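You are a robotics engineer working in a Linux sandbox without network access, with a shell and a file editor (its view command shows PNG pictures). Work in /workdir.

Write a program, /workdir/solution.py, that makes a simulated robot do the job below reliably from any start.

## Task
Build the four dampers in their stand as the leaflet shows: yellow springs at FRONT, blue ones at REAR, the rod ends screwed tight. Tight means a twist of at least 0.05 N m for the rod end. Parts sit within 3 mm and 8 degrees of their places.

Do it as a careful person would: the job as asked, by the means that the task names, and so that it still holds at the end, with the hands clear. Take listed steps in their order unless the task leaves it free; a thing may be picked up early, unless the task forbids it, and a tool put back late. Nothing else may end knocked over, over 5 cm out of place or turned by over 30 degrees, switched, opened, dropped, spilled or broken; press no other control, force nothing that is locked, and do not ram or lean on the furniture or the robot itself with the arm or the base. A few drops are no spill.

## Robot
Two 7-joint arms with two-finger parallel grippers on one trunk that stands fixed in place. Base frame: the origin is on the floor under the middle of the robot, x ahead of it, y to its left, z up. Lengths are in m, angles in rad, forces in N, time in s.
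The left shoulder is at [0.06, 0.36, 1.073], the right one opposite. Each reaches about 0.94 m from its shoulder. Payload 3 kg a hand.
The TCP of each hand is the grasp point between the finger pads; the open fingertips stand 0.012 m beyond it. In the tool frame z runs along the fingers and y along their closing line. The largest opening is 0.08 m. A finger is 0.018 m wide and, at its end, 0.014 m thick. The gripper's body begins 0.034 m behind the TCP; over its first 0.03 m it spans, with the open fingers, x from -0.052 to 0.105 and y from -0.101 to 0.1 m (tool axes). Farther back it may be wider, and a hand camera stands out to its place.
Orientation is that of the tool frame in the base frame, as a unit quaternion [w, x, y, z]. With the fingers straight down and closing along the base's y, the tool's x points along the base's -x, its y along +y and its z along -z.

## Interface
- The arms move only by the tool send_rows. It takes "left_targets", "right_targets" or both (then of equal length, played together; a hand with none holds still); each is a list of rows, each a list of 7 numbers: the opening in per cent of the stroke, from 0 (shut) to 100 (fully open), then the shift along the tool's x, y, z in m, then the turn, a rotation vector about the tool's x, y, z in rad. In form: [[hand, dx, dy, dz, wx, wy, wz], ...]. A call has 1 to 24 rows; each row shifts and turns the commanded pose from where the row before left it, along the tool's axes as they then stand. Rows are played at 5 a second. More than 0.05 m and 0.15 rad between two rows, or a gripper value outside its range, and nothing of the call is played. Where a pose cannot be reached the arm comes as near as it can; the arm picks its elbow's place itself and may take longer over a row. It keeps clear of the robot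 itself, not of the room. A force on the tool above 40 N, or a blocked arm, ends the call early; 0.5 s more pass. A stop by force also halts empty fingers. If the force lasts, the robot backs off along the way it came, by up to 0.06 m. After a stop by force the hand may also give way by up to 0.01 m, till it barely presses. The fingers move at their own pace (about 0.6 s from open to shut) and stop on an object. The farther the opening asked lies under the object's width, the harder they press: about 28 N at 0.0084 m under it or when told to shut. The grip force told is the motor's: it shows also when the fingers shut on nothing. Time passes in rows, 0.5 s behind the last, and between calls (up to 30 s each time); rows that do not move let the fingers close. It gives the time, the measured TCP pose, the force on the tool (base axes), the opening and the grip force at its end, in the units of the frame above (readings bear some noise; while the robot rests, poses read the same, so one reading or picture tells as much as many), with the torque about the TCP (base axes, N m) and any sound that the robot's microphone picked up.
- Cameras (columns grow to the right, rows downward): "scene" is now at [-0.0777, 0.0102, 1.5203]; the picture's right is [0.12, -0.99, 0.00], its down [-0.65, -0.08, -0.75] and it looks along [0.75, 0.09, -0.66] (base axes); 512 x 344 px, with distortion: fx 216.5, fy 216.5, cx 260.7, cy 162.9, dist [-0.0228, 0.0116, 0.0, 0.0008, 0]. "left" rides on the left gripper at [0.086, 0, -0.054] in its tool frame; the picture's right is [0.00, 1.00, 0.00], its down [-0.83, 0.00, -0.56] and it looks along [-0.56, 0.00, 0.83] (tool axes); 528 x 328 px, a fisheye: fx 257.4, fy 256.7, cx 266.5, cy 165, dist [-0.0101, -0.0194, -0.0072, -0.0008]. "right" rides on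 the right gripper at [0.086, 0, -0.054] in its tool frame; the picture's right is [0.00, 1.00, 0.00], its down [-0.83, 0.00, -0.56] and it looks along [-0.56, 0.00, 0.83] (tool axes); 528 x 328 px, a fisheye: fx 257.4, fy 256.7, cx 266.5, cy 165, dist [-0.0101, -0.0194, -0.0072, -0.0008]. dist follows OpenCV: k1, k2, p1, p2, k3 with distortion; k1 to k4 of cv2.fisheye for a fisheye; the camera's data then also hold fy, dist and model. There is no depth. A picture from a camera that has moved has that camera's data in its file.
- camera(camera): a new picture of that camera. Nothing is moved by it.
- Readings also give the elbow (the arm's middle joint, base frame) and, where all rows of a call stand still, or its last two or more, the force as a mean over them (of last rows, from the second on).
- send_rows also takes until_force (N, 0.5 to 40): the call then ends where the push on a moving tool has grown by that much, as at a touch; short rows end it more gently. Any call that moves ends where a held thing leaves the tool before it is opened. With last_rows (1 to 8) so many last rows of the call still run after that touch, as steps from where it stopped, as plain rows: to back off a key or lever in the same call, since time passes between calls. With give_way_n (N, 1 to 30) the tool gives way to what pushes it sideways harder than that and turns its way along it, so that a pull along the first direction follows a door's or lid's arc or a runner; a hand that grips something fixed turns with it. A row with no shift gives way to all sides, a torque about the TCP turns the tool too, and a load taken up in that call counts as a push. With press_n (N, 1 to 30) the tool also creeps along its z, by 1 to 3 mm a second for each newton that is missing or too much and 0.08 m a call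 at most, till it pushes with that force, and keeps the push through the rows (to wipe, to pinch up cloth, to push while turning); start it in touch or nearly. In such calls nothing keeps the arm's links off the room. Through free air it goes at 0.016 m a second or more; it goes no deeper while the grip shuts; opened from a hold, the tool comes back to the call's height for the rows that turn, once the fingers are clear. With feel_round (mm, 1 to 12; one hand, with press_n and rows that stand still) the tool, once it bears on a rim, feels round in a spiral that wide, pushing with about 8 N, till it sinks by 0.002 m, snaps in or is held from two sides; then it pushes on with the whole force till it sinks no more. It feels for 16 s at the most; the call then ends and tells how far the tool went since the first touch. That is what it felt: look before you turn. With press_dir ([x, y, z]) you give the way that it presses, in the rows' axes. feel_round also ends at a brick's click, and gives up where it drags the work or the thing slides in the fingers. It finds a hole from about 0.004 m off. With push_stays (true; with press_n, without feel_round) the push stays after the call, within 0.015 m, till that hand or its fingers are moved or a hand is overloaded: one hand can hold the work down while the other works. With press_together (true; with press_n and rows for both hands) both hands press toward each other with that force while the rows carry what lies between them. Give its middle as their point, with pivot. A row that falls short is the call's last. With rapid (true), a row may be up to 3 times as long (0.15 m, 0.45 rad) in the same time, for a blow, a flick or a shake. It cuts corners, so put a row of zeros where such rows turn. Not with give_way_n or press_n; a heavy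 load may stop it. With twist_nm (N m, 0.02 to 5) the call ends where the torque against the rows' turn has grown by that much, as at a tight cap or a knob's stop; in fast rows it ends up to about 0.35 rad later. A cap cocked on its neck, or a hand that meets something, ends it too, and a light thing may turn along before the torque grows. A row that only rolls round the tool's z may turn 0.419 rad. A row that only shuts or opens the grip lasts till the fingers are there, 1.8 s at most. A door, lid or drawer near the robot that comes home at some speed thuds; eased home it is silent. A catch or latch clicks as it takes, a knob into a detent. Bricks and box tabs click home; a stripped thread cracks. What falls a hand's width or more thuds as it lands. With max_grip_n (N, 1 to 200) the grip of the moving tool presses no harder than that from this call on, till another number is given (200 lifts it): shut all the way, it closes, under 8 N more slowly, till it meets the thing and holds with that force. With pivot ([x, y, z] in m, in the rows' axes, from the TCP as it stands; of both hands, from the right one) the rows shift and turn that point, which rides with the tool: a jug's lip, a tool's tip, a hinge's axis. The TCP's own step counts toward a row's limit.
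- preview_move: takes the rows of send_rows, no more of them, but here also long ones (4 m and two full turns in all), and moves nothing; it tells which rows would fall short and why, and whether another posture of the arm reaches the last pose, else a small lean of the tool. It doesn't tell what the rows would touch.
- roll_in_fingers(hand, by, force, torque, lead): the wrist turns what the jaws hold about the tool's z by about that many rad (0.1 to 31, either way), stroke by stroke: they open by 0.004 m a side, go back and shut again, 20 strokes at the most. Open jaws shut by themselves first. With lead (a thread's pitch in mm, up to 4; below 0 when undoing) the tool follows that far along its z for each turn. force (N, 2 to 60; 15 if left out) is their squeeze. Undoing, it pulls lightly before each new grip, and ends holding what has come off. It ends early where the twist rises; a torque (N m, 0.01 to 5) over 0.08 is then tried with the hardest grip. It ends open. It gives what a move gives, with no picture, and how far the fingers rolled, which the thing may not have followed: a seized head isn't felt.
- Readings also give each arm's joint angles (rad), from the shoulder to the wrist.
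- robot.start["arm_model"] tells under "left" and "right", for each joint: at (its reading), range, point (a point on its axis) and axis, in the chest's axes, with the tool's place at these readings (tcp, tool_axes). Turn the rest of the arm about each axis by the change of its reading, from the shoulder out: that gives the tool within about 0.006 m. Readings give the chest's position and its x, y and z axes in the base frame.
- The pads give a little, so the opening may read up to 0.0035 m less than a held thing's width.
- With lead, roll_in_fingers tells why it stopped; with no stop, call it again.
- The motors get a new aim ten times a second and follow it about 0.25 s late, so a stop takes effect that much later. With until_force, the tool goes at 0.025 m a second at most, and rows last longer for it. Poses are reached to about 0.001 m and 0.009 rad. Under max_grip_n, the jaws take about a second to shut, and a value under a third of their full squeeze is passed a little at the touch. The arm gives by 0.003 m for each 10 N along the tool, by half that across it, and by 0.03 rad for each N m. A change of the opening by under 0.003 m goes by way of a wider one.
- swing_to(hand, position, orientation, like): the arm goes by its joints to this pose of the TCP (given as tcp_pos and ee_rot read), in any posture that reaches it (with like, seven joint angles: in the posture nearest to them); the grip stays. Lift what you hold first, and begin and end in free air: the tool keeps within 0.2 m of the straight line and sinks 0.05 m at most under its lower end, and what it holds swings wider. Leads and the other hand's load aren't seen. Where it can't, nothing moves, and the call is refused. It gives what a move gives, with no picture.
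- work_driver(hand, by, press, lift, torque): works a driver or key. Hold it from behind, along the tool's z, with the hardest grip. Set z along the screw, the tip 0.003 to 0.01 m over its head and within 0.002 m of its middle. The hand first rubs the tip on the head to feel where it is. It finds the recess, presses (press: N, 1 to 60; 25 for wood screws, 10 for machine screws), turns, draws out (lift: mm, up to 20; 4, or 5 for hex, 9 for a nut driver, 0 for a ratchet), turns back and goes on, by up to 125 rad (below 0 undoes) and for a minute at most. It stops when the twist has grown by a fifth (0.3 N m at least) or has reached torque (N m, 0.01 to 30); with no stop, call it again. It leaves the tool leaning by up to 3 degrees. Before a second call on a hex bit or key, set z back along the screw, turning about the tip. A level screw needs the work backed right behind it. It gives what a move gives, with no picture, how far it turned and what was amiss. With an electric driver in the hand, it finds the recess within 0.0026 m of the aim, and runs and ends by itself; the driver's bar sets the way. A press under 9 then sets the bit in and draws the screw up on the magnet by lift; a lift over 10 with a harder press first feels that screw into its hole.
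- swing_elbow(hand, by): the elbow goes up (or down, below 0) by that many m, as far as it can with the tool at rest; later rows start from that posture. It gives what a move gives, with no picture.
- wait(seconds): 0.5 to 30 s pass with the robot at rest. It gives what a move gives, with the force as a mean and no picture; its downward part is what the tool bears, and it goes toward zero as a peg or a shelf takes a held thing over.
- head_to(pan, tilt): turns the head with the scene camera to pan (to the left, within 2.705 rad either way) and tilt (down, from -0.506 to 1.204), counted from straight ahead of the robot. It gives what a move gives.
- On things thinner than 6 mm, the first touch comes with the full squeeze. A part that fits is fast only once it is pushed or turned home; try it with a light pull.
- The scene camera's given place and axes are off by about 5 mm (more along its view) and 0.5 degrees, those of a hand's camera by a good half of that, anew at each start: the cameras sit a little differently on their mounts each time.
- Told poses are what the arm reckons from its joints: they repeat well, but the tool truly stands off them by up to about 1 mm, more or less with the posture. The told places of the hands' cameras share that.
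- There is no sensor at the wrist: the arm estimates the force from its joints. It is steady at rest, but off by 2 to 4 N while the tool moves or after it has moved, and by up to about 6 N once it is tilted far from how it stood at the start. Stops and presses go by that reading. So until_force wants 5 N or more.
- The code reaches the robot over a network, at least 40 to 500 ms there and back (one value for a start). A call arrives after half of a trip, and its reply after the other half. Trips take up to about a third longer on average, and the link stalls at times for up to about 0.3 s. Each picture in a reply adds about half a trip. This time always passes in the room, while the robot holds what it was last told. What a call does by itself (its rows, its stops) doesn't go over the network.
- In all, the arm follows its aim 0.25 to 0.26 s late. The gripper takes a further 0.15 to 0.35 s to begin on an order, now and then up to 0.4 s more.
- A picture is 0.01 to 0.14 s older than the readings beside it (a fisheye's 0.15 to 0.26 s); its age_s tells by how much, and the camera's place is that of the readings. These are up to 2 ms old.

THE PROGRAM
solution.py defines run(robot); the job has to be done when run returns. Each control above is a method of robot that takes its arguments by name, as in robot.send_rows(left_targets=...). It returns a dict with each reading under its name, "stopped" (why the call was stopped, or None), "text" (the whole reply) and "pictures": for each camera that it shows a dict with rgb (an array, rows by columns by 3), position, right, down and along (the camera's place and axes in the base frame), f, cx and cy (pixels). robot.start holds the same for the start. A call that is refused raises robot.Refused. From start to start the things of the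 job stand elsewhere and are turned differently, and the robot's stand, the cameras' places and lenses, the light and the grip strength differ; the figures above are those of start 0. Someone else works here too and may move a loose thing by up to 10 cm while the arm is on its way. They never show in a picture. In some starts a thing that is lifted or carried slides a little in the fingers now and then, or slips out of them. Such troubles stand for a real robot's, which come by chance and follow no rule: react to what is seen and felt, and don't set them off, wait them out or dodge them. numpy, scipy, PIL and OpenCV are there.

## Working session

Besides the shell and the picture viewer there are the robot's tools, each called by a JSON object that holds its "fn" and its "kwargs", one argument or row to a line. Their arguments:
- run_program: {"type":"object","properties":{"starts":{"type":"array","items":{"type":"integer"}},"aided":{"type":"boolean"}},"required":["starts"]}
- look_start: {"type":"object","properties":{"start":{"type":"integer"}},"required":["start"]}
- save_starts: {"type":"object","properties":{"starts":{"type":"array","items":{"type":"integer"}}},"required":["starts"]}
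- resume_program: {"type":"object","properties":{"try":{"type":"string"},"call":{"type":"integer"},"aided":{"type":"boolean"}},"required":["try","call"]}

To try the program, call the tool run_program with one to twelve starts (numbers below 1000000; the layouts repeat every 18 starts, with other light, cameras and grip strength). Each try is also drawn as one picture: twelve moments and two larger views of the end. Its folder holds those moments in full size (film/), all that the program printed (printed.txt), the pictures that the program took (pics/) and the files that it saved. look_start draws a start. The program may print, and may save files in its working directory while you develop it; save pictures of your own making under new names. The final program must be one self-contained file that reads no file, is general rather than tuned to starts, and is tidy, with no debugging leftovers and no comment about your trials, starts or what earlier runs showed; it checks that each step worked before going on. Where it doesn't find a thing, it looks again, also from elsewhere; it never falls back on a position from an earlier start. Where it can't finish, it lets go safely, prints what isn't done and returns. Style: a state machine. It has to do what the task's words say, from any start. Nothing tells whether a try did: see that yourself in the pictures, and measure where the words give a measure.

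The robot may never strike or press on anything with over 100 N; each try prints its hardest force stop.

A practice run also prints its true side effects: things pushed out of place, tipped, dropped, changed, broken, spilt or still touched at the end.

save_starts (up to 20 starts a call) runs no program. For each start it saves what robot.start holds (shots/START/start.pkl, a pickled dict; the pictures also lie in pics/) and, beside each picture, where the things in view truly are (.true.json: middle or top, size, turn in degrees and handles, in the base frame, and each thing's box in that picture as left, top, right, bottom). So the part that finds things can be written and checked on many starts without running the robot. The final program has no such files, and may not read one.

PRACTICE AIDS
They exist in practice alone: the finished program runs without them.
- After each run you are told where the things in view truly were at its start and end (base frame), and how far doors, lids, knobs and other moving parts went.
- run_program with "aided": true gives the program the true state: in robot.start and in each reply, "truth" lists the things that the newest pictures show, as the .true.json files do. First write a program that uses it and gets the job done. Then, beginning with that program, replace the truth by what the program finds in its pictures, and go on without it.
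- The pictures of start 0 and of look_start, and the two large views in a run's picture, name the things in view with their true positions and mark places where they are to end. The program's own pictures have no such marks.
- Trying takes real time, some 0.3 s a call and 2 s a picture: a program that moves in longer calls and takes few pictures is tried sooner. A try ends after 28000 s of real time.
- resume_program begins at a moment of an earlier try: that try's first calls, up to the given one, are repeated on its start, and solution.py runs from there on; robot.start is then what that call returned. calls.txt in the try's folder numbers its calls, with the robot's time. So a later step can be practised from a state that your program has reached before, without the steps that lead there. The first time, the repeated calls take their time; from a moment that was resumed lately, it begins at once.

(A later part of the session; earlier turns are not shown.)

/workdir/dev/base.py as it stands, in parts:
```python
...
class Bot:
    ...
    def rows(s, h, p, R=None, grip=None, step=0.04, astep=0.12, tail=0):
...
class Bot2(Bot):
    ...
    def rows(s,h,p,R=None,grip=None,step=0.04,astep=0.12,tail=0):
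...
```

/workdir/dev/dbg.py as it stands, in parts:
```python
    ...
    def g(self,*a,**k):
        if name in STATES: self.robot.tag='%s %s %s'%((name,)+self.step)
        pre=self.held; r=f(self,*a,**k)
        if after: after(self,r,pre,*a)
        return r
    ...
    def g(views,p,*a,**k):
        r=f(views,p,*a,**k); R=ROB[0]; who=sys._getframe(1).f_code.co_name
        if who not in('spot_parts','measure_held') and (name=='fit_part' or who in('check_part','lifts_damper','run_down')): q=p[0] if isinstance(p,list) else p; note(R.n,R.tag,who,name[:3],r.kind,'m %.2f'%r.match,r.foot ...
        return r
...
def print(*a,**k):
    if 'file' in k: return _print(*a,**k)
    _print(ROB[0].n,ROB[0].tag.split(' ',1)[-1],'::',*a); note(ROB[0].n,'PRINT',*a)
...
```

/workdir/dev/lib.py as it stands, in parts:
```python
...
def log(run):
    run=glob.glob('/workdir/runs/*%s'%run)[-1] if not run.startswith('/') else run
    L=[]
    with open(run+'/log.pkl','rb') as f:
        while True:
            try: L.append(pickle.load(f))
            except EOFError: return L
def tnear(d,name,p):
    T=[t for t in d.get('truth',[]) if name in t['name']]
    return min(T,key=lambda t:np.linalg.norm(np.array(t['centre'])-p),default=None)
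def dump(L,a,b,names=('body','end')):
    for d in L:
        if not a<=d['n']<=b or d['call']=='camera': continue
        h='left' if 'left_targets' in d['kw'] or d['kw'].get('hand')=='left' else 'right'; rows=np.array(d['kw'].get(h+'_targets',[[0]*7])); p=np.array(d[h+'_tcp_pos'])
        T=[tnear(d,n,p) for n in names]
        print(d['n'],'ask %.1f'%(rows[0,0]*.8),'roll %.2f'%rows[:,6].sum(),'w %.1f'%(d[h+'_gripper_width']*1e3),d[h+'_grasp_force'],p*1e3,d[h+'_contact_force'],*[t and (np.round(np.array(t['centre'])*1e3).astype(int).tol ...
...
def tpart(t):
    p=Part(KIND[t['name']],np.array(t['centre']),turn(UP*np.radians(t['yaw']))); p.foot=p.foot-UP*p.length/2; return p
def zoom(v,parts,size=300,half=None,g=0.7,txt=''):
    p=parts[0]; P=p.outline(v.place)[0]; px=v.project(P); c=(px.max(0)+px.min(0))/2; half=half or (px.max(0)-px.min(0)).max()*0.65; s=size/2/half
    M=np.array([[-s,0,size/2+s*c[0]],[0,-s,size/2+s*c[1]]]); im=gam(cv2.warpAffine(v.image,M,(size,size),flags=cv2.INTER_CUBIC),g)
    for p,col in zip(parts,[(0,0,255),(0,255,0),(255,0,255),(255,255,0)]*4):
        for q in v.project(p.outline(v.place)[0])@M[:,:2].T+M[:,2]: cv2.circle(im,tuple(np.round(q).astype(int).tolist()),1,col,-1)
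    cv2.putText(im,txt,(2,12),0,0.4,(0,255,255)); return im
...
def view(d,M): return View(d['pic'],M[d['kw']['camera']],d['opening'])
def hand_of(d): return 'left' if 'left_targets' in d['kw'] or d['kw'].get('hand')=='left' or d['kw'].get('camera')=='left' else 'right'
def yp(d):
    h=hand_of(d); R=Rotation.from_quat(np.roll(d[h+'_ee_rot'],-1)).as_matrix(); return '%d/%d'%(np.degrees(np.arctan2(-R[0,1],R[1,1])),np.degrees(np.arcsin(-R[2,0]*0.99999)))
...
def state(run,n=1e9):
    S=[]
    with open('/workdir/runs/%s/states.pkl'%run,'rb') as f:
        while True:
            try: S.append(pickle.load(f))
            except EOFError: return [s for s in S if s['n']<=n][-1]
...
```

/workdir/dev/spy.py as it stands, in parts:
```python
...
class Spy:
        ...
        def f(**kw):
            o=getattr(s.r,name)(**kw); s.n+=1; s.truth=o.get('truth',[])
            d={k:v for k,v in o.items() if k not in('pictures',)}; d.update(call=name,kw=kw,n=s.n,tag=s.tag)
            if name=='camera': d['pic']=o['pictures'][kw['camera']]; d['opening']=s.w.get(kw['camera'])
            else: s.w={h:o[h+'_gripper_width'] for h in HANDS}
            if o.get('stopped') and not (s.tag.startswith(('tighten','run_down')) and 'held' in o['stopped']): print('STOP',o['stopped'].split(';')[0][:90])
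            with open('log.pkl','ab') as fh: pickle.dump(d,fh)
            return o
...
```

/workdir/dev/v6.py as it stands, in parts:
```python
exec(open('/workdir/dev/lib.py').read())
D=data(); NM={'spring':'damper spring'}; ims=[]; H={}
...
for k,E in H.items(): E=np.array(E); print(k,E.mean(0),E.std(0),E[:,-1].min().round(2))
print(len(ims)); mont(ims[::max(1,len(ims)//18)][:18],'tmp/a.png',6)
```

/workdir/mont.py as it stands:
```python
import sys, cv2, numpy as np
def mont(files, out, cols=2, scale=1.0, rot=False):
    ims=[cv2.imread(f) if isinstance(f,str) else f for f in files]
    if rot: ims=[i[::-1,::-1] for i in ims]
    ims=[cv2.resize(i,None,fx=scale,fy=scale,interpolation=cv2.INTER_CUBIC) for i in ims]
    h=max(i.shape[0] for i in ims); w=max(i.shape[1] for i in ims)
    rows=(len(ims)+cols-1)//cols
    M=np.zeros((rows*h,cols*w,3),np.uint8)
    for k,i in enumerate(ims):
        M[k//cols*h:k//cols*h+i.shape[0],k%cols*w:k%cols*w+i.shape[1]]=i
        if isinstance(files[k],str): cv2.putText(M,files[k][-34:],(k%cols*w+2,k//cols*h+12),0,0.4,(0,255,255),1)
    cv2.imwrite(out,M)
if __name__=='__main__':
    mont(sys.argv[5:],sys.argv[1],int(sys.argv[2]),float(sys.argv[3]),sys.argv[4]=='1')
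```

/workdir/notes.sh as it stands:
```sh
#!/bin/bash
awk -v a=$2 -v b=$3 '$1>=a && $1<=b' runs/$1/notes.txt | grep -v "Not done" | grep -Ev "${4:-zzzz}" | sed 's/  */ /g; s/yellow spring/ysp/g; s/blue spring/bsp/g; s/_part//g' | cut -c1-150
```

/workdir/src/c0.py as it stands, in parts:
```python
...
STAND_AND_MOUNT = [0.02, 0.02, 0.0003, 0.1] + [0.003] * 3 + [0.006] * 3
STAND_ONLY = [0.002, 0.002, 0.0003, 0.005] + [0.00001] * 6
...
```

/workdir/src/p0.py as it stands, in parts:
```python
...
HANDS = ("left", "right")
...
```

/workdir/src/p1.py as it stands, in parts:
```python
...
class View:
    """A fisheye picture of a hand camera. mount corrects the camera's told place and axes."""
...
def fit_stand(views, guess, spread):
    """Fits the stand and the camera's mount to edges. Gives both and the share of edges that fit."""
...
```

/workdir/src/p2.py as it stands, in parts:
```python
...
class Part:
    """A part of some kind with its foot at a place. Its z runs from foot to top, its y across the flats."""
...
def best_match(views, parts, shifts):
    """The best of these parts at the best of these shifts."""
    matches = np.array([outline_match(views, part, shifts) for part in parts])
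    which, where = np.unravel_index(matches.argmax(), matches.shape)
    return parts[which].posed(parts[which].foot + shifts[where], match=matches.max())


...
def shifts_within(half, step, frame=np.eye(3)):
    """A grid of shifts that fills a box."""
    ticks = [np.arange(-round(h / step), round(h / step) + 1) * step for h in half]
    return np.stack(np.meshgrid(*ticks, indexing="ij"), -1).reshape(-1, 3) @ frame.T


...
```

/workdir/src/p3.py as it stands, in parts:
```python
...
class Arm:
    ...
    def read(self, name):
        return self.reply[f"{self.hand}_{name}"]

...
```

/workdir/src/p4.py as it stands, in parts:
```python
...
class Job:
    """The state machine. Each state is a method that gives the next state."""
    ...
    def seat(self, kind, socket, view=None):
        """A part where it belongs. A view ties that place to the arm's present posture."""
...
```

View /workdir/runs/046_start14/film.png

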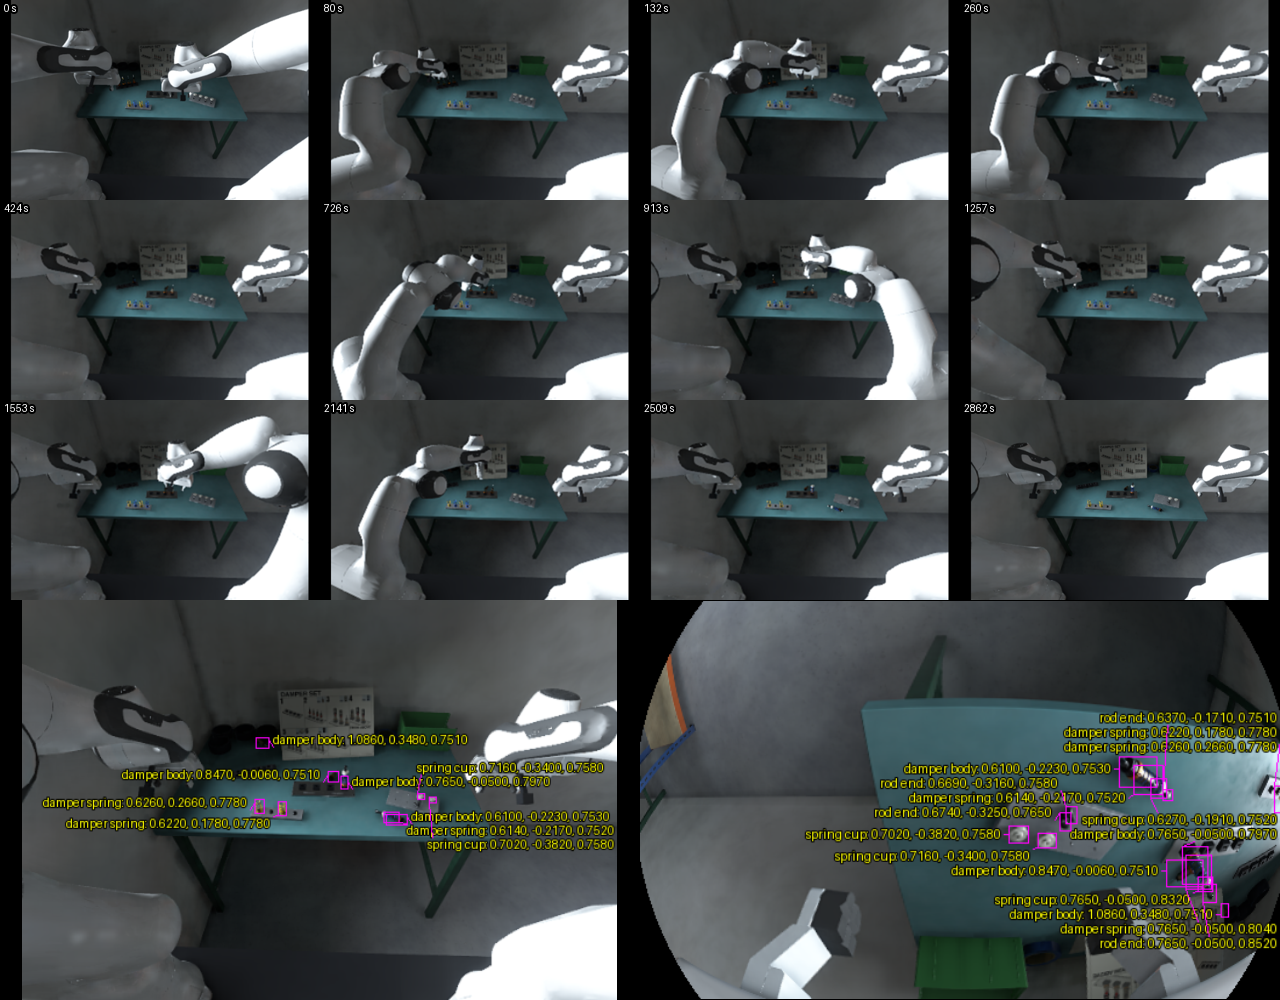

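```bash
cd /workdir && cat > dev/w1.py <<'E'
exec(open('dev/lib.py').read())
def show(run,a,b,name):
    L=log(run); print('==',run)
    for p,d in zip(L,L[1:]):
        if not a<=d['n']<=b or 'left_tcp_pos' not in d: continue
        h=hand_of(d); P=np.array(d[h+'_tcp_pos']); t=tnear(d,name,P); rows=np.array(d['kw'].get(h+'_targets',[[0]*7]))
        print(d['n'],'t %.1f'%d['time'],d['tag'].split()[0],len(rows),'ask %.1f'%(rows[0,0]*.8),'w %.1f'%(d[h+'_gripper_width']*1e3),d[h+'_grasp_force'],np.round(P*1e3),yp(d),t and (np.round(np.array(t['centre'])*1e3),t['yaw'],t['tilt']),'STOP' if d['stopped'] else '', d.get('sound',''))
if __name__=='__main__':
    for a in sys.argv[1:]:
        r,x,y,n=a.split(','); show(r,int(x),int(y),n)
E
python3 dev/w1.py 046_start14,70,76,body 046_start14,115,119,body 046_start14,280,286,body 046_start15,99,105,body 046_start15,205,211,"damper spring" 046_start12,151,157,"damper spring"
```

```text
== 046_start14
70 t 110.7 pick_part 2 ask 28.0 w 27.8 0.1 [867. 362. 813.] -1/11 (array([867., 360., 793.]), -72.0, 0)  
71 t 113.3 pick_part 8 ask 9.0 w 16.9 29.8 [867. 362. 813.] -1/11 (array([867., 361., 794.]), -72.0, 1)  
72 t 114.9 carry_part 5 ask 9.0 w 16.9 29.1 [868. 362. 843.] -1/11 (array([867., 361., 824.]), -72.0, 1)  
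73 t 117.0 carry_part 5 ask 9.0 w 16.9 29.0 [839. 333. 843.] -1/11 (array([839., 332., 824.]), -72.0, 1)  
74 t 121.7 carry_part 18 ask 9.0 w 9.4 0.1 [767.   8. 842.] -19/11 (array([765., -50., 797.]), -90.0, 0) STOP 
75 t 124.3 recover 8 ask 20.0 w 20.3 0.1 [767.   8. 842.] -19/11 (array([765., -50., 797.]), -90.0, 0)  
76 t 126.8 recover 9 ask 20.0 w 20.3 0.1 [768.   7. 930.] -19/11 (array([765., -50., 797.]), -90.0, 0)  
== 046_start14
115 t 189.6 pick_part 2 ask 28.0 w 27.8 0.1 [896. 278. 813.] -2/22 (array([895., 277., 793.]), -72.0, 0)  
116 t 192.2 pick_part 8 ask 9.0 w 16.9 29.2 [896. 279. 813.] -2/22 (array([895., 278., 794.]), -72.0, 2)  
117 t 193.8 carry_part 5 ask 9.0 w 9.6 0.0 [894. 279. 843.] -2/22 (array([894., 276., 793.]), -75.0, 0)  
118 t 196.5 recover 8 ask 20.0 w 19.5 0.1 [896. 279. 843.] -2/22 (array([894., 276., 793.]), -75.0, 0)  
119 t 198.9 recover 9 ask 20.0 w 19.5 0.0 [895. 279. 930.] -2/22 (array([894., 276., 793.]), -75.0, 0)  
== 046_start14
280 t 500.3 pick_part 2 ask 28.0 w 28.1 0.1 [892. 279. 854.] 4/17 (array([892., 277., 793.]), -73.0, 0)  
281 t 502.9 pick_part 10 ask 28.0 w 28.1 0.1 [893. 279. 814.] 4/17 (array([892., 277., 793.]), -73.0, 0)  
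282 t 504.0 pick_part 2 ask 28.0 w 28.1 0.0 [893. 278. 813.] 4/17 (array([892., 277., 793.]), -73.0, 0)  
283 t 506.6 pick_part 8 ask 9.0 w 16.9 33.5 [893. 279. 813.] 4/17 (array([892., 278., 794.]), -73.0, 1)  
284 t 508.2 carry_part 5 ask 9.0 w 8.3 0.1 [892. 279. 843.] 4/17 (array([893., 276., 793.]), -72.0, 0)  
285 t 510.8 recover 8 ask 20.0 w 20.3 0.1 [892. 279. 843.] 4/17 (array([893., 276., 793.]), -72.0, 0)  
286 t 513.2 recover 9 ask 20.0 w 20.3 0.0 [892. 278. 930.] 4/17 (array([893., 276., 793.]), -72.0, 0)  
== 046_start15
99 t 161.7 pick_part 2 ask 28.0 w 27.7 0.0 [774. 370. 854.] 4/11 (array([775., 372., 793.]), -66.0, 0)  
100 t 164.4 pick_part 10 ask 28.0 w 27.7 0.1 [775. 370. 812.] 4/11 (array([775., 372., 793.]), -66.0, 0)  
101 t 165.6 pick_part 2 ask 28.0 w 27.7 0.0 [775. 370. 813.] 4/11 (array([775., 372., 793.]), -66.0, 0)  
102 t 168.3 pick_part 8 ask 9.0 w 16.6 18.7 [775. 370. 813.] 4/11 (array([775., 371., 794.]), -66.0, 1)  
103 t 170.5 carry_part 5 ask 9.0 w 9.4 0.1 [775. 370. 842.] 4/11 (array([774., 371., 793.]), -72.0, 0) STOP 
104 t 173.3 recover 8 ask 20.0 w 19.4 0.1 [775. 370. 842.] 4/11 (array([774., 371., 793.]), -72.0, 0)  
105 t 175.8 recover 9 ask 20.0 w 19.4 0.0 [774. 370. 930.] 4/11 (array([774., 371., 793.]), -72.0, 0)  
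== 046_start15
205 t 355.0 pick_part 2 ask 34.0 w 33.8 0.2 [673. 241. 822.] -37/0 (array([672., 242., 778.]), -88.0, 0)  
206 t 357.1 pick_part 7 ask 34.0 w 33.8 0.0 [673. 241. 793.] -37/0 (array([672., 242., 778.]), -88.0, 0)  
207 t 358.2 pick_part 2 ask 34.0 w 33.8 0.1 [673. 241. 793.] -37/0 (array([672., 242., 778.]), -88.0, 0)  
208 t 361.0 pick_part 8 ask 18.0 w 23.4 18.2 [673. 241. 793.] -37/0 (array([672., 242., 778.]), -88.0, 0)  
209 t 363.6 carry_part 5 ask 18.0 w 17.6 0.0 [672. 241. 823.] -37/0 (array([672., 242., 778.]), -94.0, 0) STOP 
210 t 366.2 recover 8 ask 25.6 w 25.6 0.0 [672. 241. 823.] -37/0 (array([672., 242., 778.]), -94.0, 0)  
211 t 368.9 recover 10 ask 25.6 w 25.6 0.1 [672. 241. 931.] -37/0 (array([672., 242., 778.]), -94.0, 0)  
== 046_start12
151 t 233.8 pick_part 2 ask 34.0 w 34.2 0.0 [611. 322. 793.] -20/0 (array([612., 322., 778.]), -71.0, 0)  
152 t 237.0 pick_part 8 ask 18.0 w 23.4 27.6 [611. 322. 793.] -20/0 (array([612., 321., 778.]), -71.0, 0)  
153 t 238.6 carry_part 5 ask 18.0 w 23.4 27.6 [611. 322. 823.] -20/0 (array([612., 321., 808.]), -71.0, 0)  
154 t 241.2 carry_part 6 ask 18.0 w 17.6 0.0 [621. 362. 824.] -20/0 (array([631., 382., 752.]), -17.0, 90) STOP 
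155 t 244.3 carry_part 13 ask 18.0 w 17.6 0.0 [742. 156. 824.] -2/0 (array([766.,  63., 804.]), -51.0, 0)  
156 t 246.7 recover 8 ask 25.6 w 25.6 0.0 [742. 156. 824.] -2/0 (array([766.,  63., 804.]), -51.0, 0)  
157 t 249.2 recover 10 ask 25.6 w 25.6 0.1 [742. 156. 930.] -2/0 (array([766.,  63., 804.]), -51.0, 0)  
```

```bash
cd /workdir && cat > dev/w2.py <<'E'
exec(open('dev/lib.py').read())
ims=[]
for a in sys.argv[1:]:
    r,*ns=a.split(','); L=[d for d in log(r) if 'pic' in d]
    for n in ns:
        d=[d for d in L if d['n']<=int(n)][-1]; im=np.asarray(d['pic']['rgb'])[...,::-1].copy()
        cv2.putText(im,'%s %d %s m%.0f'%(r,d['n'],d['tag'],im.mean()),(4,14),0,0.5,(0,255,255)); ims.append(im)
while len(ims)%3: ims.append(ims[0]*0)
cv2.imwrite('tmp/a.png',np.vstack([np.hstack(ims[i:i+3]) for i in range(0,len(ims),3)]))
E
python3 dev/w2.py 046_start13,226,461,920 046_start14,1266 046_start15,18,814; ./notes.sh 046_start13 215 230; ./notes.sh 046_start13 450 482;  ./notes.sh 046_start13 915 935; ./notes.sh 046_start14 1255 1267;  ./notes.sh 046_start15 800 815
```

```text
226 pick cup 0 pick fit cup m 0.63 [688.1 -91.5 752. ] yaw 93 lean 0 err [0 0 1] y-87 t0
226 PRINT pick: the cup is no longer where it was
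450 check rod end 3 check bes rod end m 0.95 [766.1 -49.6 842.5] yaw -180 lean 0 err [ 1 -1 -1] y180 t0
457 find_eye tightening 3 measure_eye fit rod end m 0.82 [766.2 -49.3 842.9] yaw -170 lean 0 err [ 1 0 -1] y180 t0
457 find_eye tightening 3 sunk 0.3
461 PRINT run_down: the damper does not stand upright
470 examine tightening 3 find_on_damper fit rod end m 0.77 [765.8 -49.2 843.2] yaw 154 lean 1 err [ 1 -1 0] y180 t0
476 find_eye tightening 3 measure_eye fit rod end m 0.79 [765.7 -49.8 843.7] yaw -180 lean 0 err [ 1 -1 0] y180 t0
476 find_eye tightening 3 sunk -0.4
480 PRINT run_down: the damper does not stand upright
920 find_eye tightening 0 measure_eye fit rod end m 0.48 [766.9 119.5 842.9] yaw -145 lean 0 err [ 2 2 -1] y-150 t0
920 PRINT find_eye: the rod end is not seen on its rod
927 examine tightening 0 find_on_damper fit rod end m 0.45 [766.9 119.9 842.9] yaw -148 lean 1 err [ 2 2 -1] y-150 t0
927 examine tightening 0 find_on_damper fit cup m 0.81 [767. 119.9 825.3] yaw 91 lean 1 err [1 2 0] y-92 t0
935 PRINT pick: there is no room to take the rod end
1255 insert rod end 2 high -0.4
1257 insert rod end 2 lifts_damper bes body m 0.75 [765.4 8.4 749.9] yaw 90 lean 0 err [ 0 1 -4] y-90 t0
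1257 insert rod end 2 lifted False
1259 insert rod end 2 held [ 1.2 -0.1 16.7] lean 1.0 err [ 0 1 -1] y-170 t0
1259 insert rod end 2 next_seat fit cup m 0.36 [766.2 8.2 825.9] yaw 90 lean 0 err [ 1 1 -24] y-119 t0
1262 insert rod end 2 high -0.3
1264 insert rod end 2 lifts_damper bes body m 0.77 [764.3 7.9 751. ] yaw 90 lean 0 err [-1 1 -3] y-91 t0
1264 insert rod end 2 lifted False
1266 insert rod end 2 held [ 1.1 -0.3 16.6] lean 1.2 err [ 1 1 -1] y-170 t0
1266 PRINT insert: the damper does not stand upright
800 insert rod end 3 held [ 0.4 -0.5 16. ] lean 0.9 err [ 1 0 -1] y0 t0
800 insert rod end 3 next_seat fit cup m 0.97 [763.4 -49.2 826.4] yaw 90 lean 0 err [-2 0 1] y-51 t0
802 insert rod end 3 high 2.0
804 insert rod end 3 lifts_damper bes body m 0.93 [764. -48.8 748.4] yaw 90 lean 0 err [-1 0 -1] y-93 t0
804 insert rod end 3 lifted False
806 insert rod end 3 held [ 0.3 -0.5 16. ] lean 1.3 err [ 1 0 -1] y0 t0
806 insert rod end 3 next_seat fit cup m 0.96 [763.5 -48.9 826.3] yaw 90 lean 0 err [-1 0 1] y-51 t0
810 insert rod end 3 high -0.8
812 insert rod end 3 lifts_damper bes body m 0.84 [764.6 -48.2 751.6] yaw 90 lean 0 err [ 1 1 -2] y-91 t0
812 insert rod end 3 lifted False
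814 insert rod end 3 held [ 0.1 -0.5 15.9] lean 0.8 err [1 0 0] y0 t0
814 PRINT insert: the damper does not stand upright
```

View /workdir/tmp/a.png

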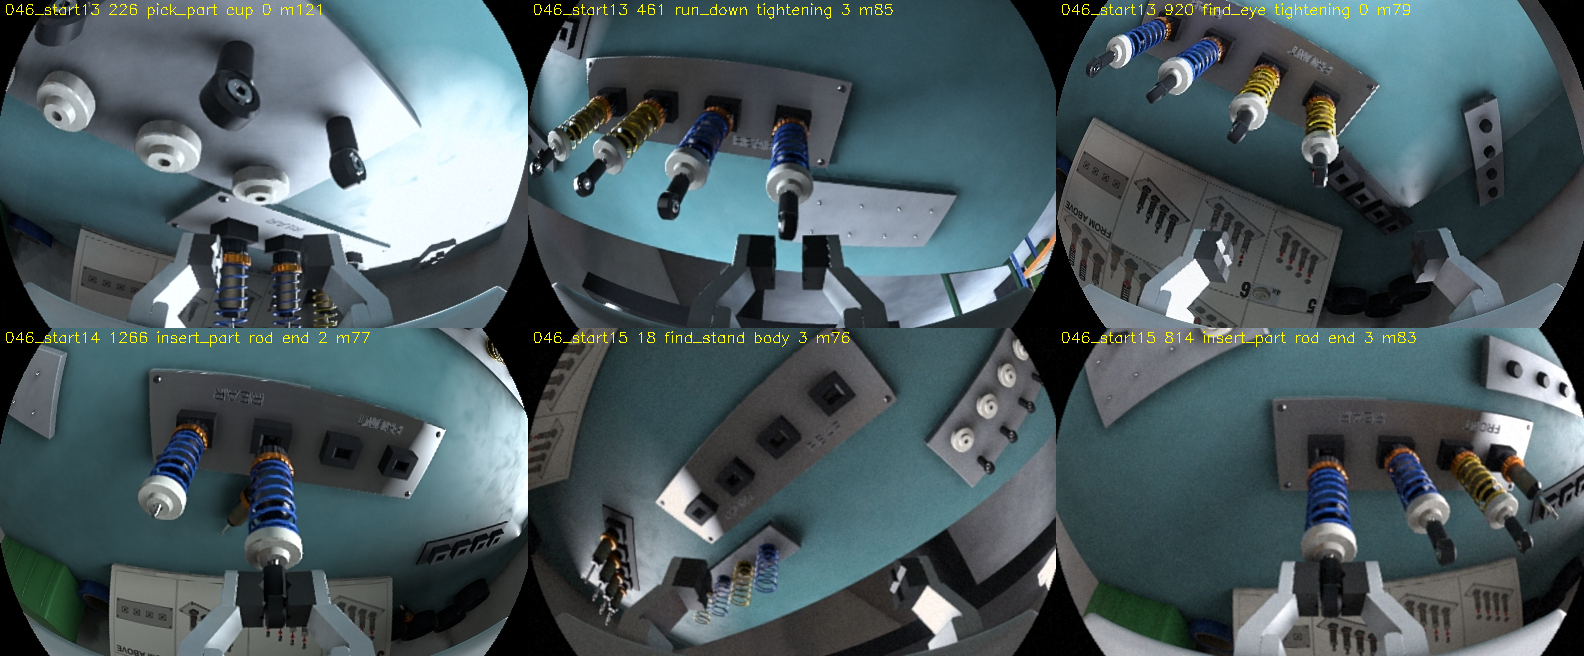

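```bash
cd /workdir && ./notes.sh 046_start15 209 300 "check_part" | head -40; python3 dev/w1.py 046_start15,238,262,"damper spring"; python3 - <<'E'
exec(open('/workdir/dev/lib.py').read())
def tracks(run,name,a=0,b=1e9):
    seen=[]
    for d in log(run):
        for t in d.get('truth',[]):
            if name in t['name'] and not any(np.linalg.norm(np.subtract(t['centre'],s))<0.008 for s in seen) and t['centre'][2]<0.77:
                seen.append(t['centre']); print(d['n'],d['tag'],np.round(np.array(t['centre'])*1e3),t['yaw'],t['tilt'])
tracks('046_start14','body'); print(); tracks('046_start15','damper spring')
E
```

```text
209 PRINT STOP stopped in row 5 (left hand): the held thing left the tool
209 PRINT carry: the ysp slipped out of the fingers
217 examine ysp 1 find_on_damper fit ysp m 0.00 [763.4 53.8 811.1] yaw 93 lean 23 err [ 79 -63 57] y-88 t0
217 examine ysp 1 find_on_damper fit body m 0.61 [764.9 62.4 748.5] yaw 92 lean 0 err [ 0 -1 0] y-91 t0
226 pick ysp 1 pick fit ysp m 1.00 [672.4 241. 751.6] yaw 92 lean 0 err [ 0 -1 -1] y-94 t0
230 pick ysp 1 GRASP carry left [672.4 241. 751.6] cost 0.1 open 34 -38/0 0/0 [765. 62. 777.9] w 23.0
237 insert ysp 1 held [-10. -0.5 51. ] lean 14.4 err [ 4 -1 9] y-56 t1
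243 PRINT STOP stopped in row 11 (left hand): the force on the tool changed by as much as was asked
243 insert ysp 1 high 45.7
246 insert ysp 1 held [-11.3 -0.2 46.3] lean 2.9 err [ 6 0 10] y-56 t6
249 PRINT insert: the left hand did not get to [0.8 0.1 0.9]
256 PRINT STOP stopped in row 4 (left hand): the force on the tool changed by as much as was asked
256 recover ysp 1 high 13.9
266 examine ysp 1 find_on_damper fit ysp m 0.00 [759.6 66. 787.9] yaw 89 lean 23 err [ 74 -39 33] y-88 t0
266 examine ysp 1 find_on_damper fit body m 0.63 [764.7 62.2 747.9] yaw 91 lean 1 err [-1 -1 -1] y-90 t0
284 find_stray ysp 1 measure_stray fit ysp m 0.99 [675.2 153.2 752.6] yaw -3 lean 0 err [ 0 -1 0] y-88 t0
284 find_stray ysp 1 GRASP carry left [675.2 153.2 752.6] cost 0.2 open 34 -43/0 0/0 [765. 62. 777.9] w 79.9
287 pick ysp 1 pick fit ysp m 1.00 [675.4 153.1 752.6] yaw -3 lean 0 err [ 0 -1 0] y-88 t0
292 pick ysp 1 GRASP carry left [675.4 153.1 752.6] cost 0.2 open 34 -43/0 0/0 [765. 62. 777.9] w 23.4
299 insert ysp 1 held [ 1.2 -0.3 41.2] lean 1.0 err [0 0 0] y-45 t0
== 046_start15
238 t 419.7 insert_part 4 ask 18.0 w 22.7 14.7 [766.  63. 906.] 0/-11 (array([759.,  63., 871.]), -56.0, 11)  
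239 t 420.6 insert_part 2 ask 18.0 w 22.7 14.0 [766.  62. 906.] 0/-11 (array([759.,  63., 871.]), -56.0, 11)  
240 t 421.7 insert_part 2 ask 18.0 w 22.7 14.4 [765.  63. 906.] 0/-11 (array([758.,  64., 871.]), -56.0, 12)  
241 t 422.6 insert_part 2 ask 18.0 w 22.7 13.8 [764.  64. 904.] 0/-11 (array([757.,  65., 870.]), -56.0, 12)  
242 t 423.6 insert_part 2 ask 18.0 w 22.7 14.1 [763.  64. 904.] 0/-11 (array([756.,  64., 870.]), -56.0, 12)  
243 t 426.6 insert_part 20 ask 18.0 w 22.7 14.2 [766.  63. 875.] 0/-11 (array([761.,  64., 844.]), -56.0, 6) STOP 
244 t 429.2 insert_part 10 ask 18.0 w 22.7 14.6 [765.  63. 908.] 0/-11 (array([759.,  64., 876.]), -56.0, 6)  
245 t 431.8 insert_part 3 ask 18.0 w 22.7 14.1 [765.  64. 917.] 0/-11 (array([760.,  64., 885.]), -56.0, 6)  
247 t 433.3 insert_part 3 ask 18.0 w 22.7 13.9 [765.  64. 917.] 0/-11 (array([760.,  64., 885.]), -56.0, 6)  
248 t 434.3 insert_part 3 ask 18.0 w 22.7 14.0 [764.  64. 914.] 0/-11 (array([759.,  64., 883.]), -56.0, 6)  
249 t 435.6 insert_part 3 ask 18.0 w 22.7 14.4 [764.  64. 913.] 0/-12 (array([758.,  64., 881.]), -56.0, 6)  
250 t 437.1 recover 3 ask 18.0 w 22.7 14.1 [762.  64. 930.] 0/-12 (array([756.,  65., 899.]), -56.0, 6)  
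251 t 439.5 recover 7 ask 18.0 w 22.7 14.0 [665. 248. 929.] -38/0 (array([666., 248., 897.]), -94.0, 6)  
252 t 441.9 recover 8 ask 18.0 w 22.7 14.2 [665. 248. 828.] -38/0 (array([666., 248., 795.]), -94.0, 6)  
253 t 443.2 recover 3 ask 18.0 w 22.7 14.0 [664. 248. 819.] -38/0 (array([665., 248., 787.]), -94.0, 6)  
254 t 444.4 recover 2 ask 18.0 w 22.7 14.5 [665. 248. 819.] -38/0 (array([666., 248., 787.]), -94.0, 6)  
255 t 445.5 recover 2 ask 18.0 w 22.7 13.9 [665. 248. 819.] -38/0 (array([666., 248., 787.]), -95.0, 6)  
256 t 447.1 recover 6 ask 18.0 w 23.0 15.1 [664. 248. 812.] -38/0 (array([665., 249., 786.]), -95.0, 10) STOP 
257 t 448.2 recover 2 ask 18.0 w 23.0 14.7 [664. 248. 812.] -38/0 (array([665., 249., 786.]), -95.0, 11)  
258 t 451.0 recover 8 ask 34.0 w 33.8 0.0 [664. 248. 812.] -38/0 (array([674., 198., 778.]), -88.0, 0)  
259 t 453.9 recover 11 ask 34.0 w 33.8 0.1 [664. 248. 930.] -38/0 (array([674., 198., 778.]), -88.0, 0)  
260 t 456.3 recover 8 ask 34.0 w 33.8 0.1 [664. 248. 930.] -38/0 (array([674., 198., 778.]), -88.0, 0)  
261 t 458.8 examine 9 ask 80.0 w 79.9 0.0 [764.  76. 929.] -87/5 (array([677., 110., 778.]), -88.0, 0)  
74 carry_part body 2 [847.  -6. 751.] -166.0 97
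693 recover body 1 [1067.  360.  751.] 139.0 97
694 examine body 1 [1086.  348.  751.] 150.0 97
1301 recover rod end 2 [ 668. -252.  763.] 157.0 89
1302 recover rod end 2 [ 608. -222.  752.] 148.0 91

258 recover yellow spring 1 [425. 144.  15.] 37.0 85
259 recover yellow spring 1 [362.  87.  12.] 41.0 90
839 recover rod end 3 [ 631. -119.  764.] -168.0 90
893 pick_part body 3 [ 635. -112.  764.] -14.0 90
897 lay_aside body 3 [666.   7. 764.] 14.0 95
898 lay_aside body 3 [667.   7. 752.] -48.0 90
1066 recover body 3 [658.  14. 752.] -42.0 90
```

```bash
cd /workdir && ls -la runs/*/log.pkl | awk '$5>20e6{printf "%s %d; ", $9,$5/1e6}' | sed 's/runs.//g; s/.log.pkl//g'; ls runs/*/states.pkl | wc -l; cat >> dev/lib.py <<'E'
class Fake: pass
def job_for(run,n,L=None):
    L=L or log(run); s=state(run,n); r=Fake(); ds=[d for d in L if d['n']<=n]; r.start=[d for d in ds if 'left_tcp_pos' in d][-1]
    r.start.setdefault('chest position',[0,0,1.073]); j=Job(r); j.stand=s['stand']; j.done=set(s['done']); j.step=s['step']
    j.pegs=[Part(*p) for p in s['pegs']] if len(s['pegs']) and isinstance(s['pegs'][0],tuple) else []; j.stock=[Part(*p) for p in s['stock']]
    d=[d for d in ds if 'pic' in d][-1]; j.arm=j.arms[d['kw']['camera']]
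    for h in HANDS: j.arms[h].mount=s['mount'][h]
    return j,view(d,s['mount']),d
E
cat > dev/w3.py <<'E'
exec(open('dev/lib.py').read())
ims=[]
j,v,d=job_for('046_start13',461); st=j.stand[j.arm.hand]; print(st*1e3,fit_stand([v],st,STAND_ONLY)[0]*1e3,fit_stand([v],st,STAND_ONLY)[2])
top=j.seat('cup',3,v); f=best_match([v],[top],shifts_within((0.002,0.002,0),0.0005)); g=best_match([v],[top],shifts_within((0.006,0.006,0),0.0005)); print(f.match,g.match,(g.foot-top.foot)*1e3,tnear(d,'cup',top.foot)['centre'],g.foot*1e3); ims.append(zoom(v,[top,g],400,50))
j,v,d=job_for('046_start13',226); p=tpart(tnear(d,'cup',[.688,-.091,.758])); g=best_match([v],[p],shifts_within((0.004,0.004,0),0.0005)); print(g.match); ims.append(zoom(v,[g],400,50))
j,v,d=job_for('046_start15',237); t=tnear(d,'damper spring',j.arm.aim); print(t); p=tpart(t); g=best_match([v],[p],shifts_within((0.002,0.002,0.002),0.0005)); print(g.match,(g.foot-p.foot)*1e3,(p.foot-j.arm.aim)*1e3); ims.append(zoom(v,[g],400,90))
cv2.imwrite('tmp/a.png',np.hstack(ims))
E
python3 dev/w3.py; python3 dev/w1.py 046_start15,229,237,"damper spring"
```

```text
022_start1 51; 022_start2 51; 023_start3 55; 023_start4 56; 023_start5 56; 023_start6 55; 023_start7 55; 023_start8 55; 024_start1 56; 024_start2 55; 024_start7 55; 024_start9 57; 034_start3 51; 034_start7 56; 037_start1 102; 037_start2 119; 040_start10 23; 040_start11 138; 043_start10 29; 045_start11 35; 046_start12 111; 046_start13 215; 046_start14 245; 046_start15 220; 13
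[765.49  34.53 760.18   1.83] [765.    34.4  760.29   2.67] 0.6936170212765957
0.26660746335983276 0.2833377718925476 [-4.5 -5.5  0. ] [0.766, -0.049, 0.832] [760.75 -55.1  826.28]
0.6740487813949585
{'name': 'damper spring', 'centre': [0.765, 0.063, 0.882], 'size': [0.024, 0.024, 0.052], 'yaw': -56.0, 'tilt': 1, 'foot_top_z': [0.855, 0.908]}
0.9783058790933519 [-2.  -0.5  0.5] [ -0.4   0.5 -60.5]
== 046_start15
229 t 403.6 pick_part 2 ask 34.0 w 34.6 0.0 [673. 241. 793.] -38/0 (array([672., 242., 778.]), -94.0, 0)  
230 t 406.2 pick_part 8 ask 18.0 w 23.0 15.5 [673. 241. 793.] -38/0 (array([672., 242., 778.]), -94.0, 0)  
231 t 408.0 carry_part 5 ask 18.0 w 23.0 15.5 [673. 241. 823.] -38/0 (array([672., 242., 809.]), -94.0, 0)  
232 t 409.9 carry_part 5 ask 18.0 w 22.7 14.2 [682. 280. 823.] -38/0 (array([682., 281., 787.]), -95.0, 0)  
233 t 412.4 carry_part 9 ask 18.0 w 22.7 14.3 [737. 138. 823.] -13/0 (array([736., 139., 788.]), -70.0, 0)  
234 t 415.1 carry_part 10 ask 18.0 w 22.7 13.9 [736. 138. 929.] -13/0 (array([735., 139., 894.]), -70.0, 0)  
235 t 416.7 carry_part 4 ask 18.0 w 22.7 14.5 [765.  62. 930.] 0/0 (array([764.,  63., 894.]), -56.0, 1)  
236 t 417.8 carry_part 2 ask 18.0 w 22.7 14.2 [765.  62. 917.] 0/0 (array([765.,  63., 881.]), -56.0, 1)  
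```

View /workdir/tmp/a.png

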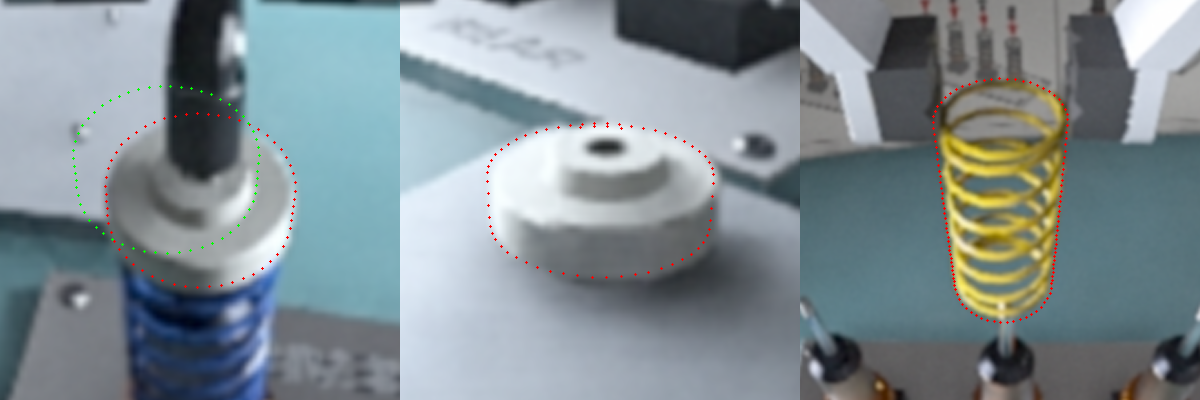

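```bash
cd /workdir && cat > dev/w4.py <<'E'
exec(open('dev/lib.py').read())
NAME={'body':'damper body','spring':'damper spring','cup':'spring cup','end':'rod end'}
for run in sorted(os.listdir('runs')):
    f='runs/%s/log.pkl'%run
    if not os.path.exists(f) or os.path.getsize(f)<20e6 or run[:3] in('040','043','045'): continue
    L=log(run); prev=None; picks=0; out=[]
    for d in L:
        if 'left_tcp_pos' not in d: continue
        k=[NAME[w] for w in d['tag'].split() if w in NAME]
        if not k or not d['tag'].startswith(('pick','carry','insert','hold','take','lay')): prev=None; continue
        h=hand_of(d); P=np.array(d[h+'_tcp_pos']); t=tnear(d,k[0],P-[0,0,.01]); held=d[h+'_grasp_force']>3 and d[h+'_gripper_width']>0.003
        ask=np.array(d['kw'].get(h+'_targets',[[0]*7]))[0,0]
        rel=np.array(t['centre'])-P if t else np.full(3,1.)
        if prev is not None and ask==prev[2]:
            if abs(rel[2]-prev[0][2])>0.0025 or not held: out.append('%d %s %s dz %.0f t+%.1f%s'%(d['n'],d['tag'].split('_')[0],k[0].split()[-1],(rel[2]-prev[0][2])*1e3,d['time']-t0,' tilt %d'%t['tilt'] if held and t else ' OUT' if not held else ''))
        if held and prev is None: picks+=1; t0=d['time']
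        prev=(rel,P,ask) if held else None
    print(run,picks,'; '.join(out)[:600])
E
python3 dev/w4.py
```

```text
022_start1 30 
022_start2 31 146 carry spring 3 spring dz -109 t+4.2 OUT
023_start3 32 
023_start4 32 
023_start5 32 
023_start6 32 
023_start7 32 
023_start8 32 
024_start1 29 135 carry spring 1 spring dz -137 t+2.1 OUT
024_start2 30 
024_start7 32 
024_start9 32 
034_start3 16 
034_start7 17 
037_start1 16 
037_start2 18 75 carry body dz -115 t+6.6 OUT; 225 carry spring dz -138 t+4.3 OUT; 496 insert spring dz -8 t+13.7 tilt 2
046_start12 19 52 carry body dz -4 t+1.5 tilt 1; 154 carry spring dz -56 t+4.2 OUT; 192 hold spring dz 16 t+12.4 tilt 174
046_start13 16 
046_start14 15 74 carry body dz -26 t+8.4 OUT; 117 carry body dz -31 t+1.6 OUT; 284 carry body dz -31 t+1.6 OUT
046_start15 28 103 carry body dz -30 t+2.2 OUT; 209 carry spring dz -30 t+2.6 OUT; 232 carry spring dz -22 t+3.7 tilt 0; 243 insert spring dz 3 t+20.4 tilt 6; 932 hold body dz -171 t+12.4 tilt 0; 1105 hold body dz 3 t+9.6 tilt 79; 1106 hold body dz 17 t+14.9 tilt 2; 1165 hold spring dz 13 t+12.6 tilt 180
```

```bash
cd /workdir && cat > dev/mkset.py <<'E'
# caches every camera view of aided runs with stand, mount and the last known truth
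exec(open('dev/lib.py').read())
os.makedirs('tmp/set',exist_ok=True)
for run in sorted(os.listdir('runs')):
    f='runs/%s/log.pkl'%run
    if not os.path.exists(f) or os.path.getsize(f)<20e6 or os.path.exists('tmp/set/%s.pkl'%run): continue
    L=log(run); C=[d for d in L if 'pic' in d]; stand={}; mount={}
    if not C[0]['tag'].startswith('find_stand') or not C[0].get('truth'): continue
    for h in HANDS:
        V=[View(d['pic'],np.zeros(6),d['opening']) for d in C if d['tag'].startswith('find_stand') and d['kw']['camera']==h]
        for k in range(len(V)//8):
            s,m,share=fit_stand([View(d['pic'],np.zeros(6),d['opening']) for d in C if d['tag'].startswith('find_stand') and d['kw']['camera']==h][len(V)-8*k-5:len(V)-8*k],np.array([.765,.035,.76,0]),STAND_AND_MOUNT)
            if k==0: stand[h],mount[h]=s,m
            print(run,h[0],'%.2f'%share,np.round(s*1e3,1),end=' | ')
    print(); last=None; out=[]
    for d in L:
        if 'left_tcp_pos' in d: last=d
        if 'pic' in d: out.append(dict(n=d['n'],tag=d['tag'],pic=d['pic'],kw=d['kw'],opening=d['opening'],truth=d['truth'],reply={k:v for k,v in last.items() if k not in('truth','text','kw')}))
    pickle.dump((stand,mount,out),open('tmp/set/%s.pkl'%run,'wb'))
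E
python3 dev/mkset.py; python3 dev/w1.py 046_start15,24,36,body; df -h /workdir | tail -1; free -g | head -2
```

```text
034_start3 l 0.97 [764.   34.9 760.   -1.7] | 034_start3 r 0.89 [765.   34.4 760.   -2.1] | 
034_start7 l 0.89 [765.7  35.5 760.    4.1] | 034_start7 r 0.89 [764.4  35.9 760.1   1.5] | 
037_start1 l 0.97 [765.1  34.  760.1   2. ] | 037_start1 r 0.98 [764.5  35.1 760.1   3.7] | 
037_start2 l 0.90 [764.5  33.8 760.   -0.7] | 037_start2 r 0.82 [765.3  34.6 760.   -4.4] | 
040_start10 l 0.93 [764.6  35.8 760.2   3.3] | 040_start10 r 0.75 [765.8  35.6 760.1   2.4] | 
040_start11 l 0.98 [764.8  35.6 759.9   1. ] | 040_start11 r 0.94 [765.1  35.6 760.    1.6] | 
046_start12 l 0.92 [764.3  35.5 759.9   2.8] | 046_start12 r 0.91 [764.5  35.9 760.3   3.5] | 
046_start13 l 0.82 [766.9  36.2 760.    7.7] | 046_start13 r 0.80 [765.5  34.5 760.2   1.9] | 
046_start14 l 0.80 [765.5  35.9 760.    0.6] | 046_start14 r 0.85 [764.8  36.3 760.    1.7] | 
046_start15 l 0.83 [765.1  34.  759.9   3.3] | 046_start15 r 0.76 [764.4  34.6 760.1  -0.3] | 046_start15 r 0.76 [764.5  34.7 760.1   0.9] | 046_start15 r 0.80 [765.   35.4 760.    1.4] | 
== 046_start15
25 t 39.5 find_stand 7 ask 80.0 w 79.9 0.1 [585. -37. 980.] 20/2 (array([829., 251., 793.]), -66.0, 0)  
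27 t 42.2 find_stand 6 ask 80.0 w 79.9 0.1 [664.  13. 895.] 0/22 (array([829., 251., 793.]), -66.0, 0)  
29 t 45.3 find_stand 10 ask 80.0 w 79.9 0.2 [742.  28. 895.] -51/0 (array([829., 251., 793.]), -66.0, 0)  
31 t 48.1 find_stand 9 ask 80.0 w 79.9 0.0 [733.  15. 895.] -11/-10 (array([829., 251., 793.]), -66.0, 0)  
32 t 49.1 find_stand 3 ask 80.0 w 79.9 0.1 [731.  14. 894.] -8/-11 (array([829., 251., 793.]), -66.0, 0)  
33 t 50.0 find_stand 3 ask 80.0 w 79.9 0.0 [730.  13. 895.] -7/-11 (array([829., 251., 793.]), -66.0, 0)  
34 t 52.4 recover 8 ask 80.0 w 79.9 0.2 [730.  13. 895.] -7/-11 (array([829., 251., 793.]), -66.0, 0)  
35 t 54.0 recover 4 ask 80.0 w 79.9 0.1 [728.  12. 929.] -7/-11 (array([829., 251., 793.]), -66.0, 0)  
36 t 57.8 find_stand 13 ask 80.0 w 79.9 0.1 [ 585. -365.  982.] -17/2 (array([829., 251., 793.]), -66.0, 0)  
/dev/vda        252G  6.3G   75G   8% /
               total        used        free      shared  buff/cache   available
Mem:               3           0           0           0           2           3
```

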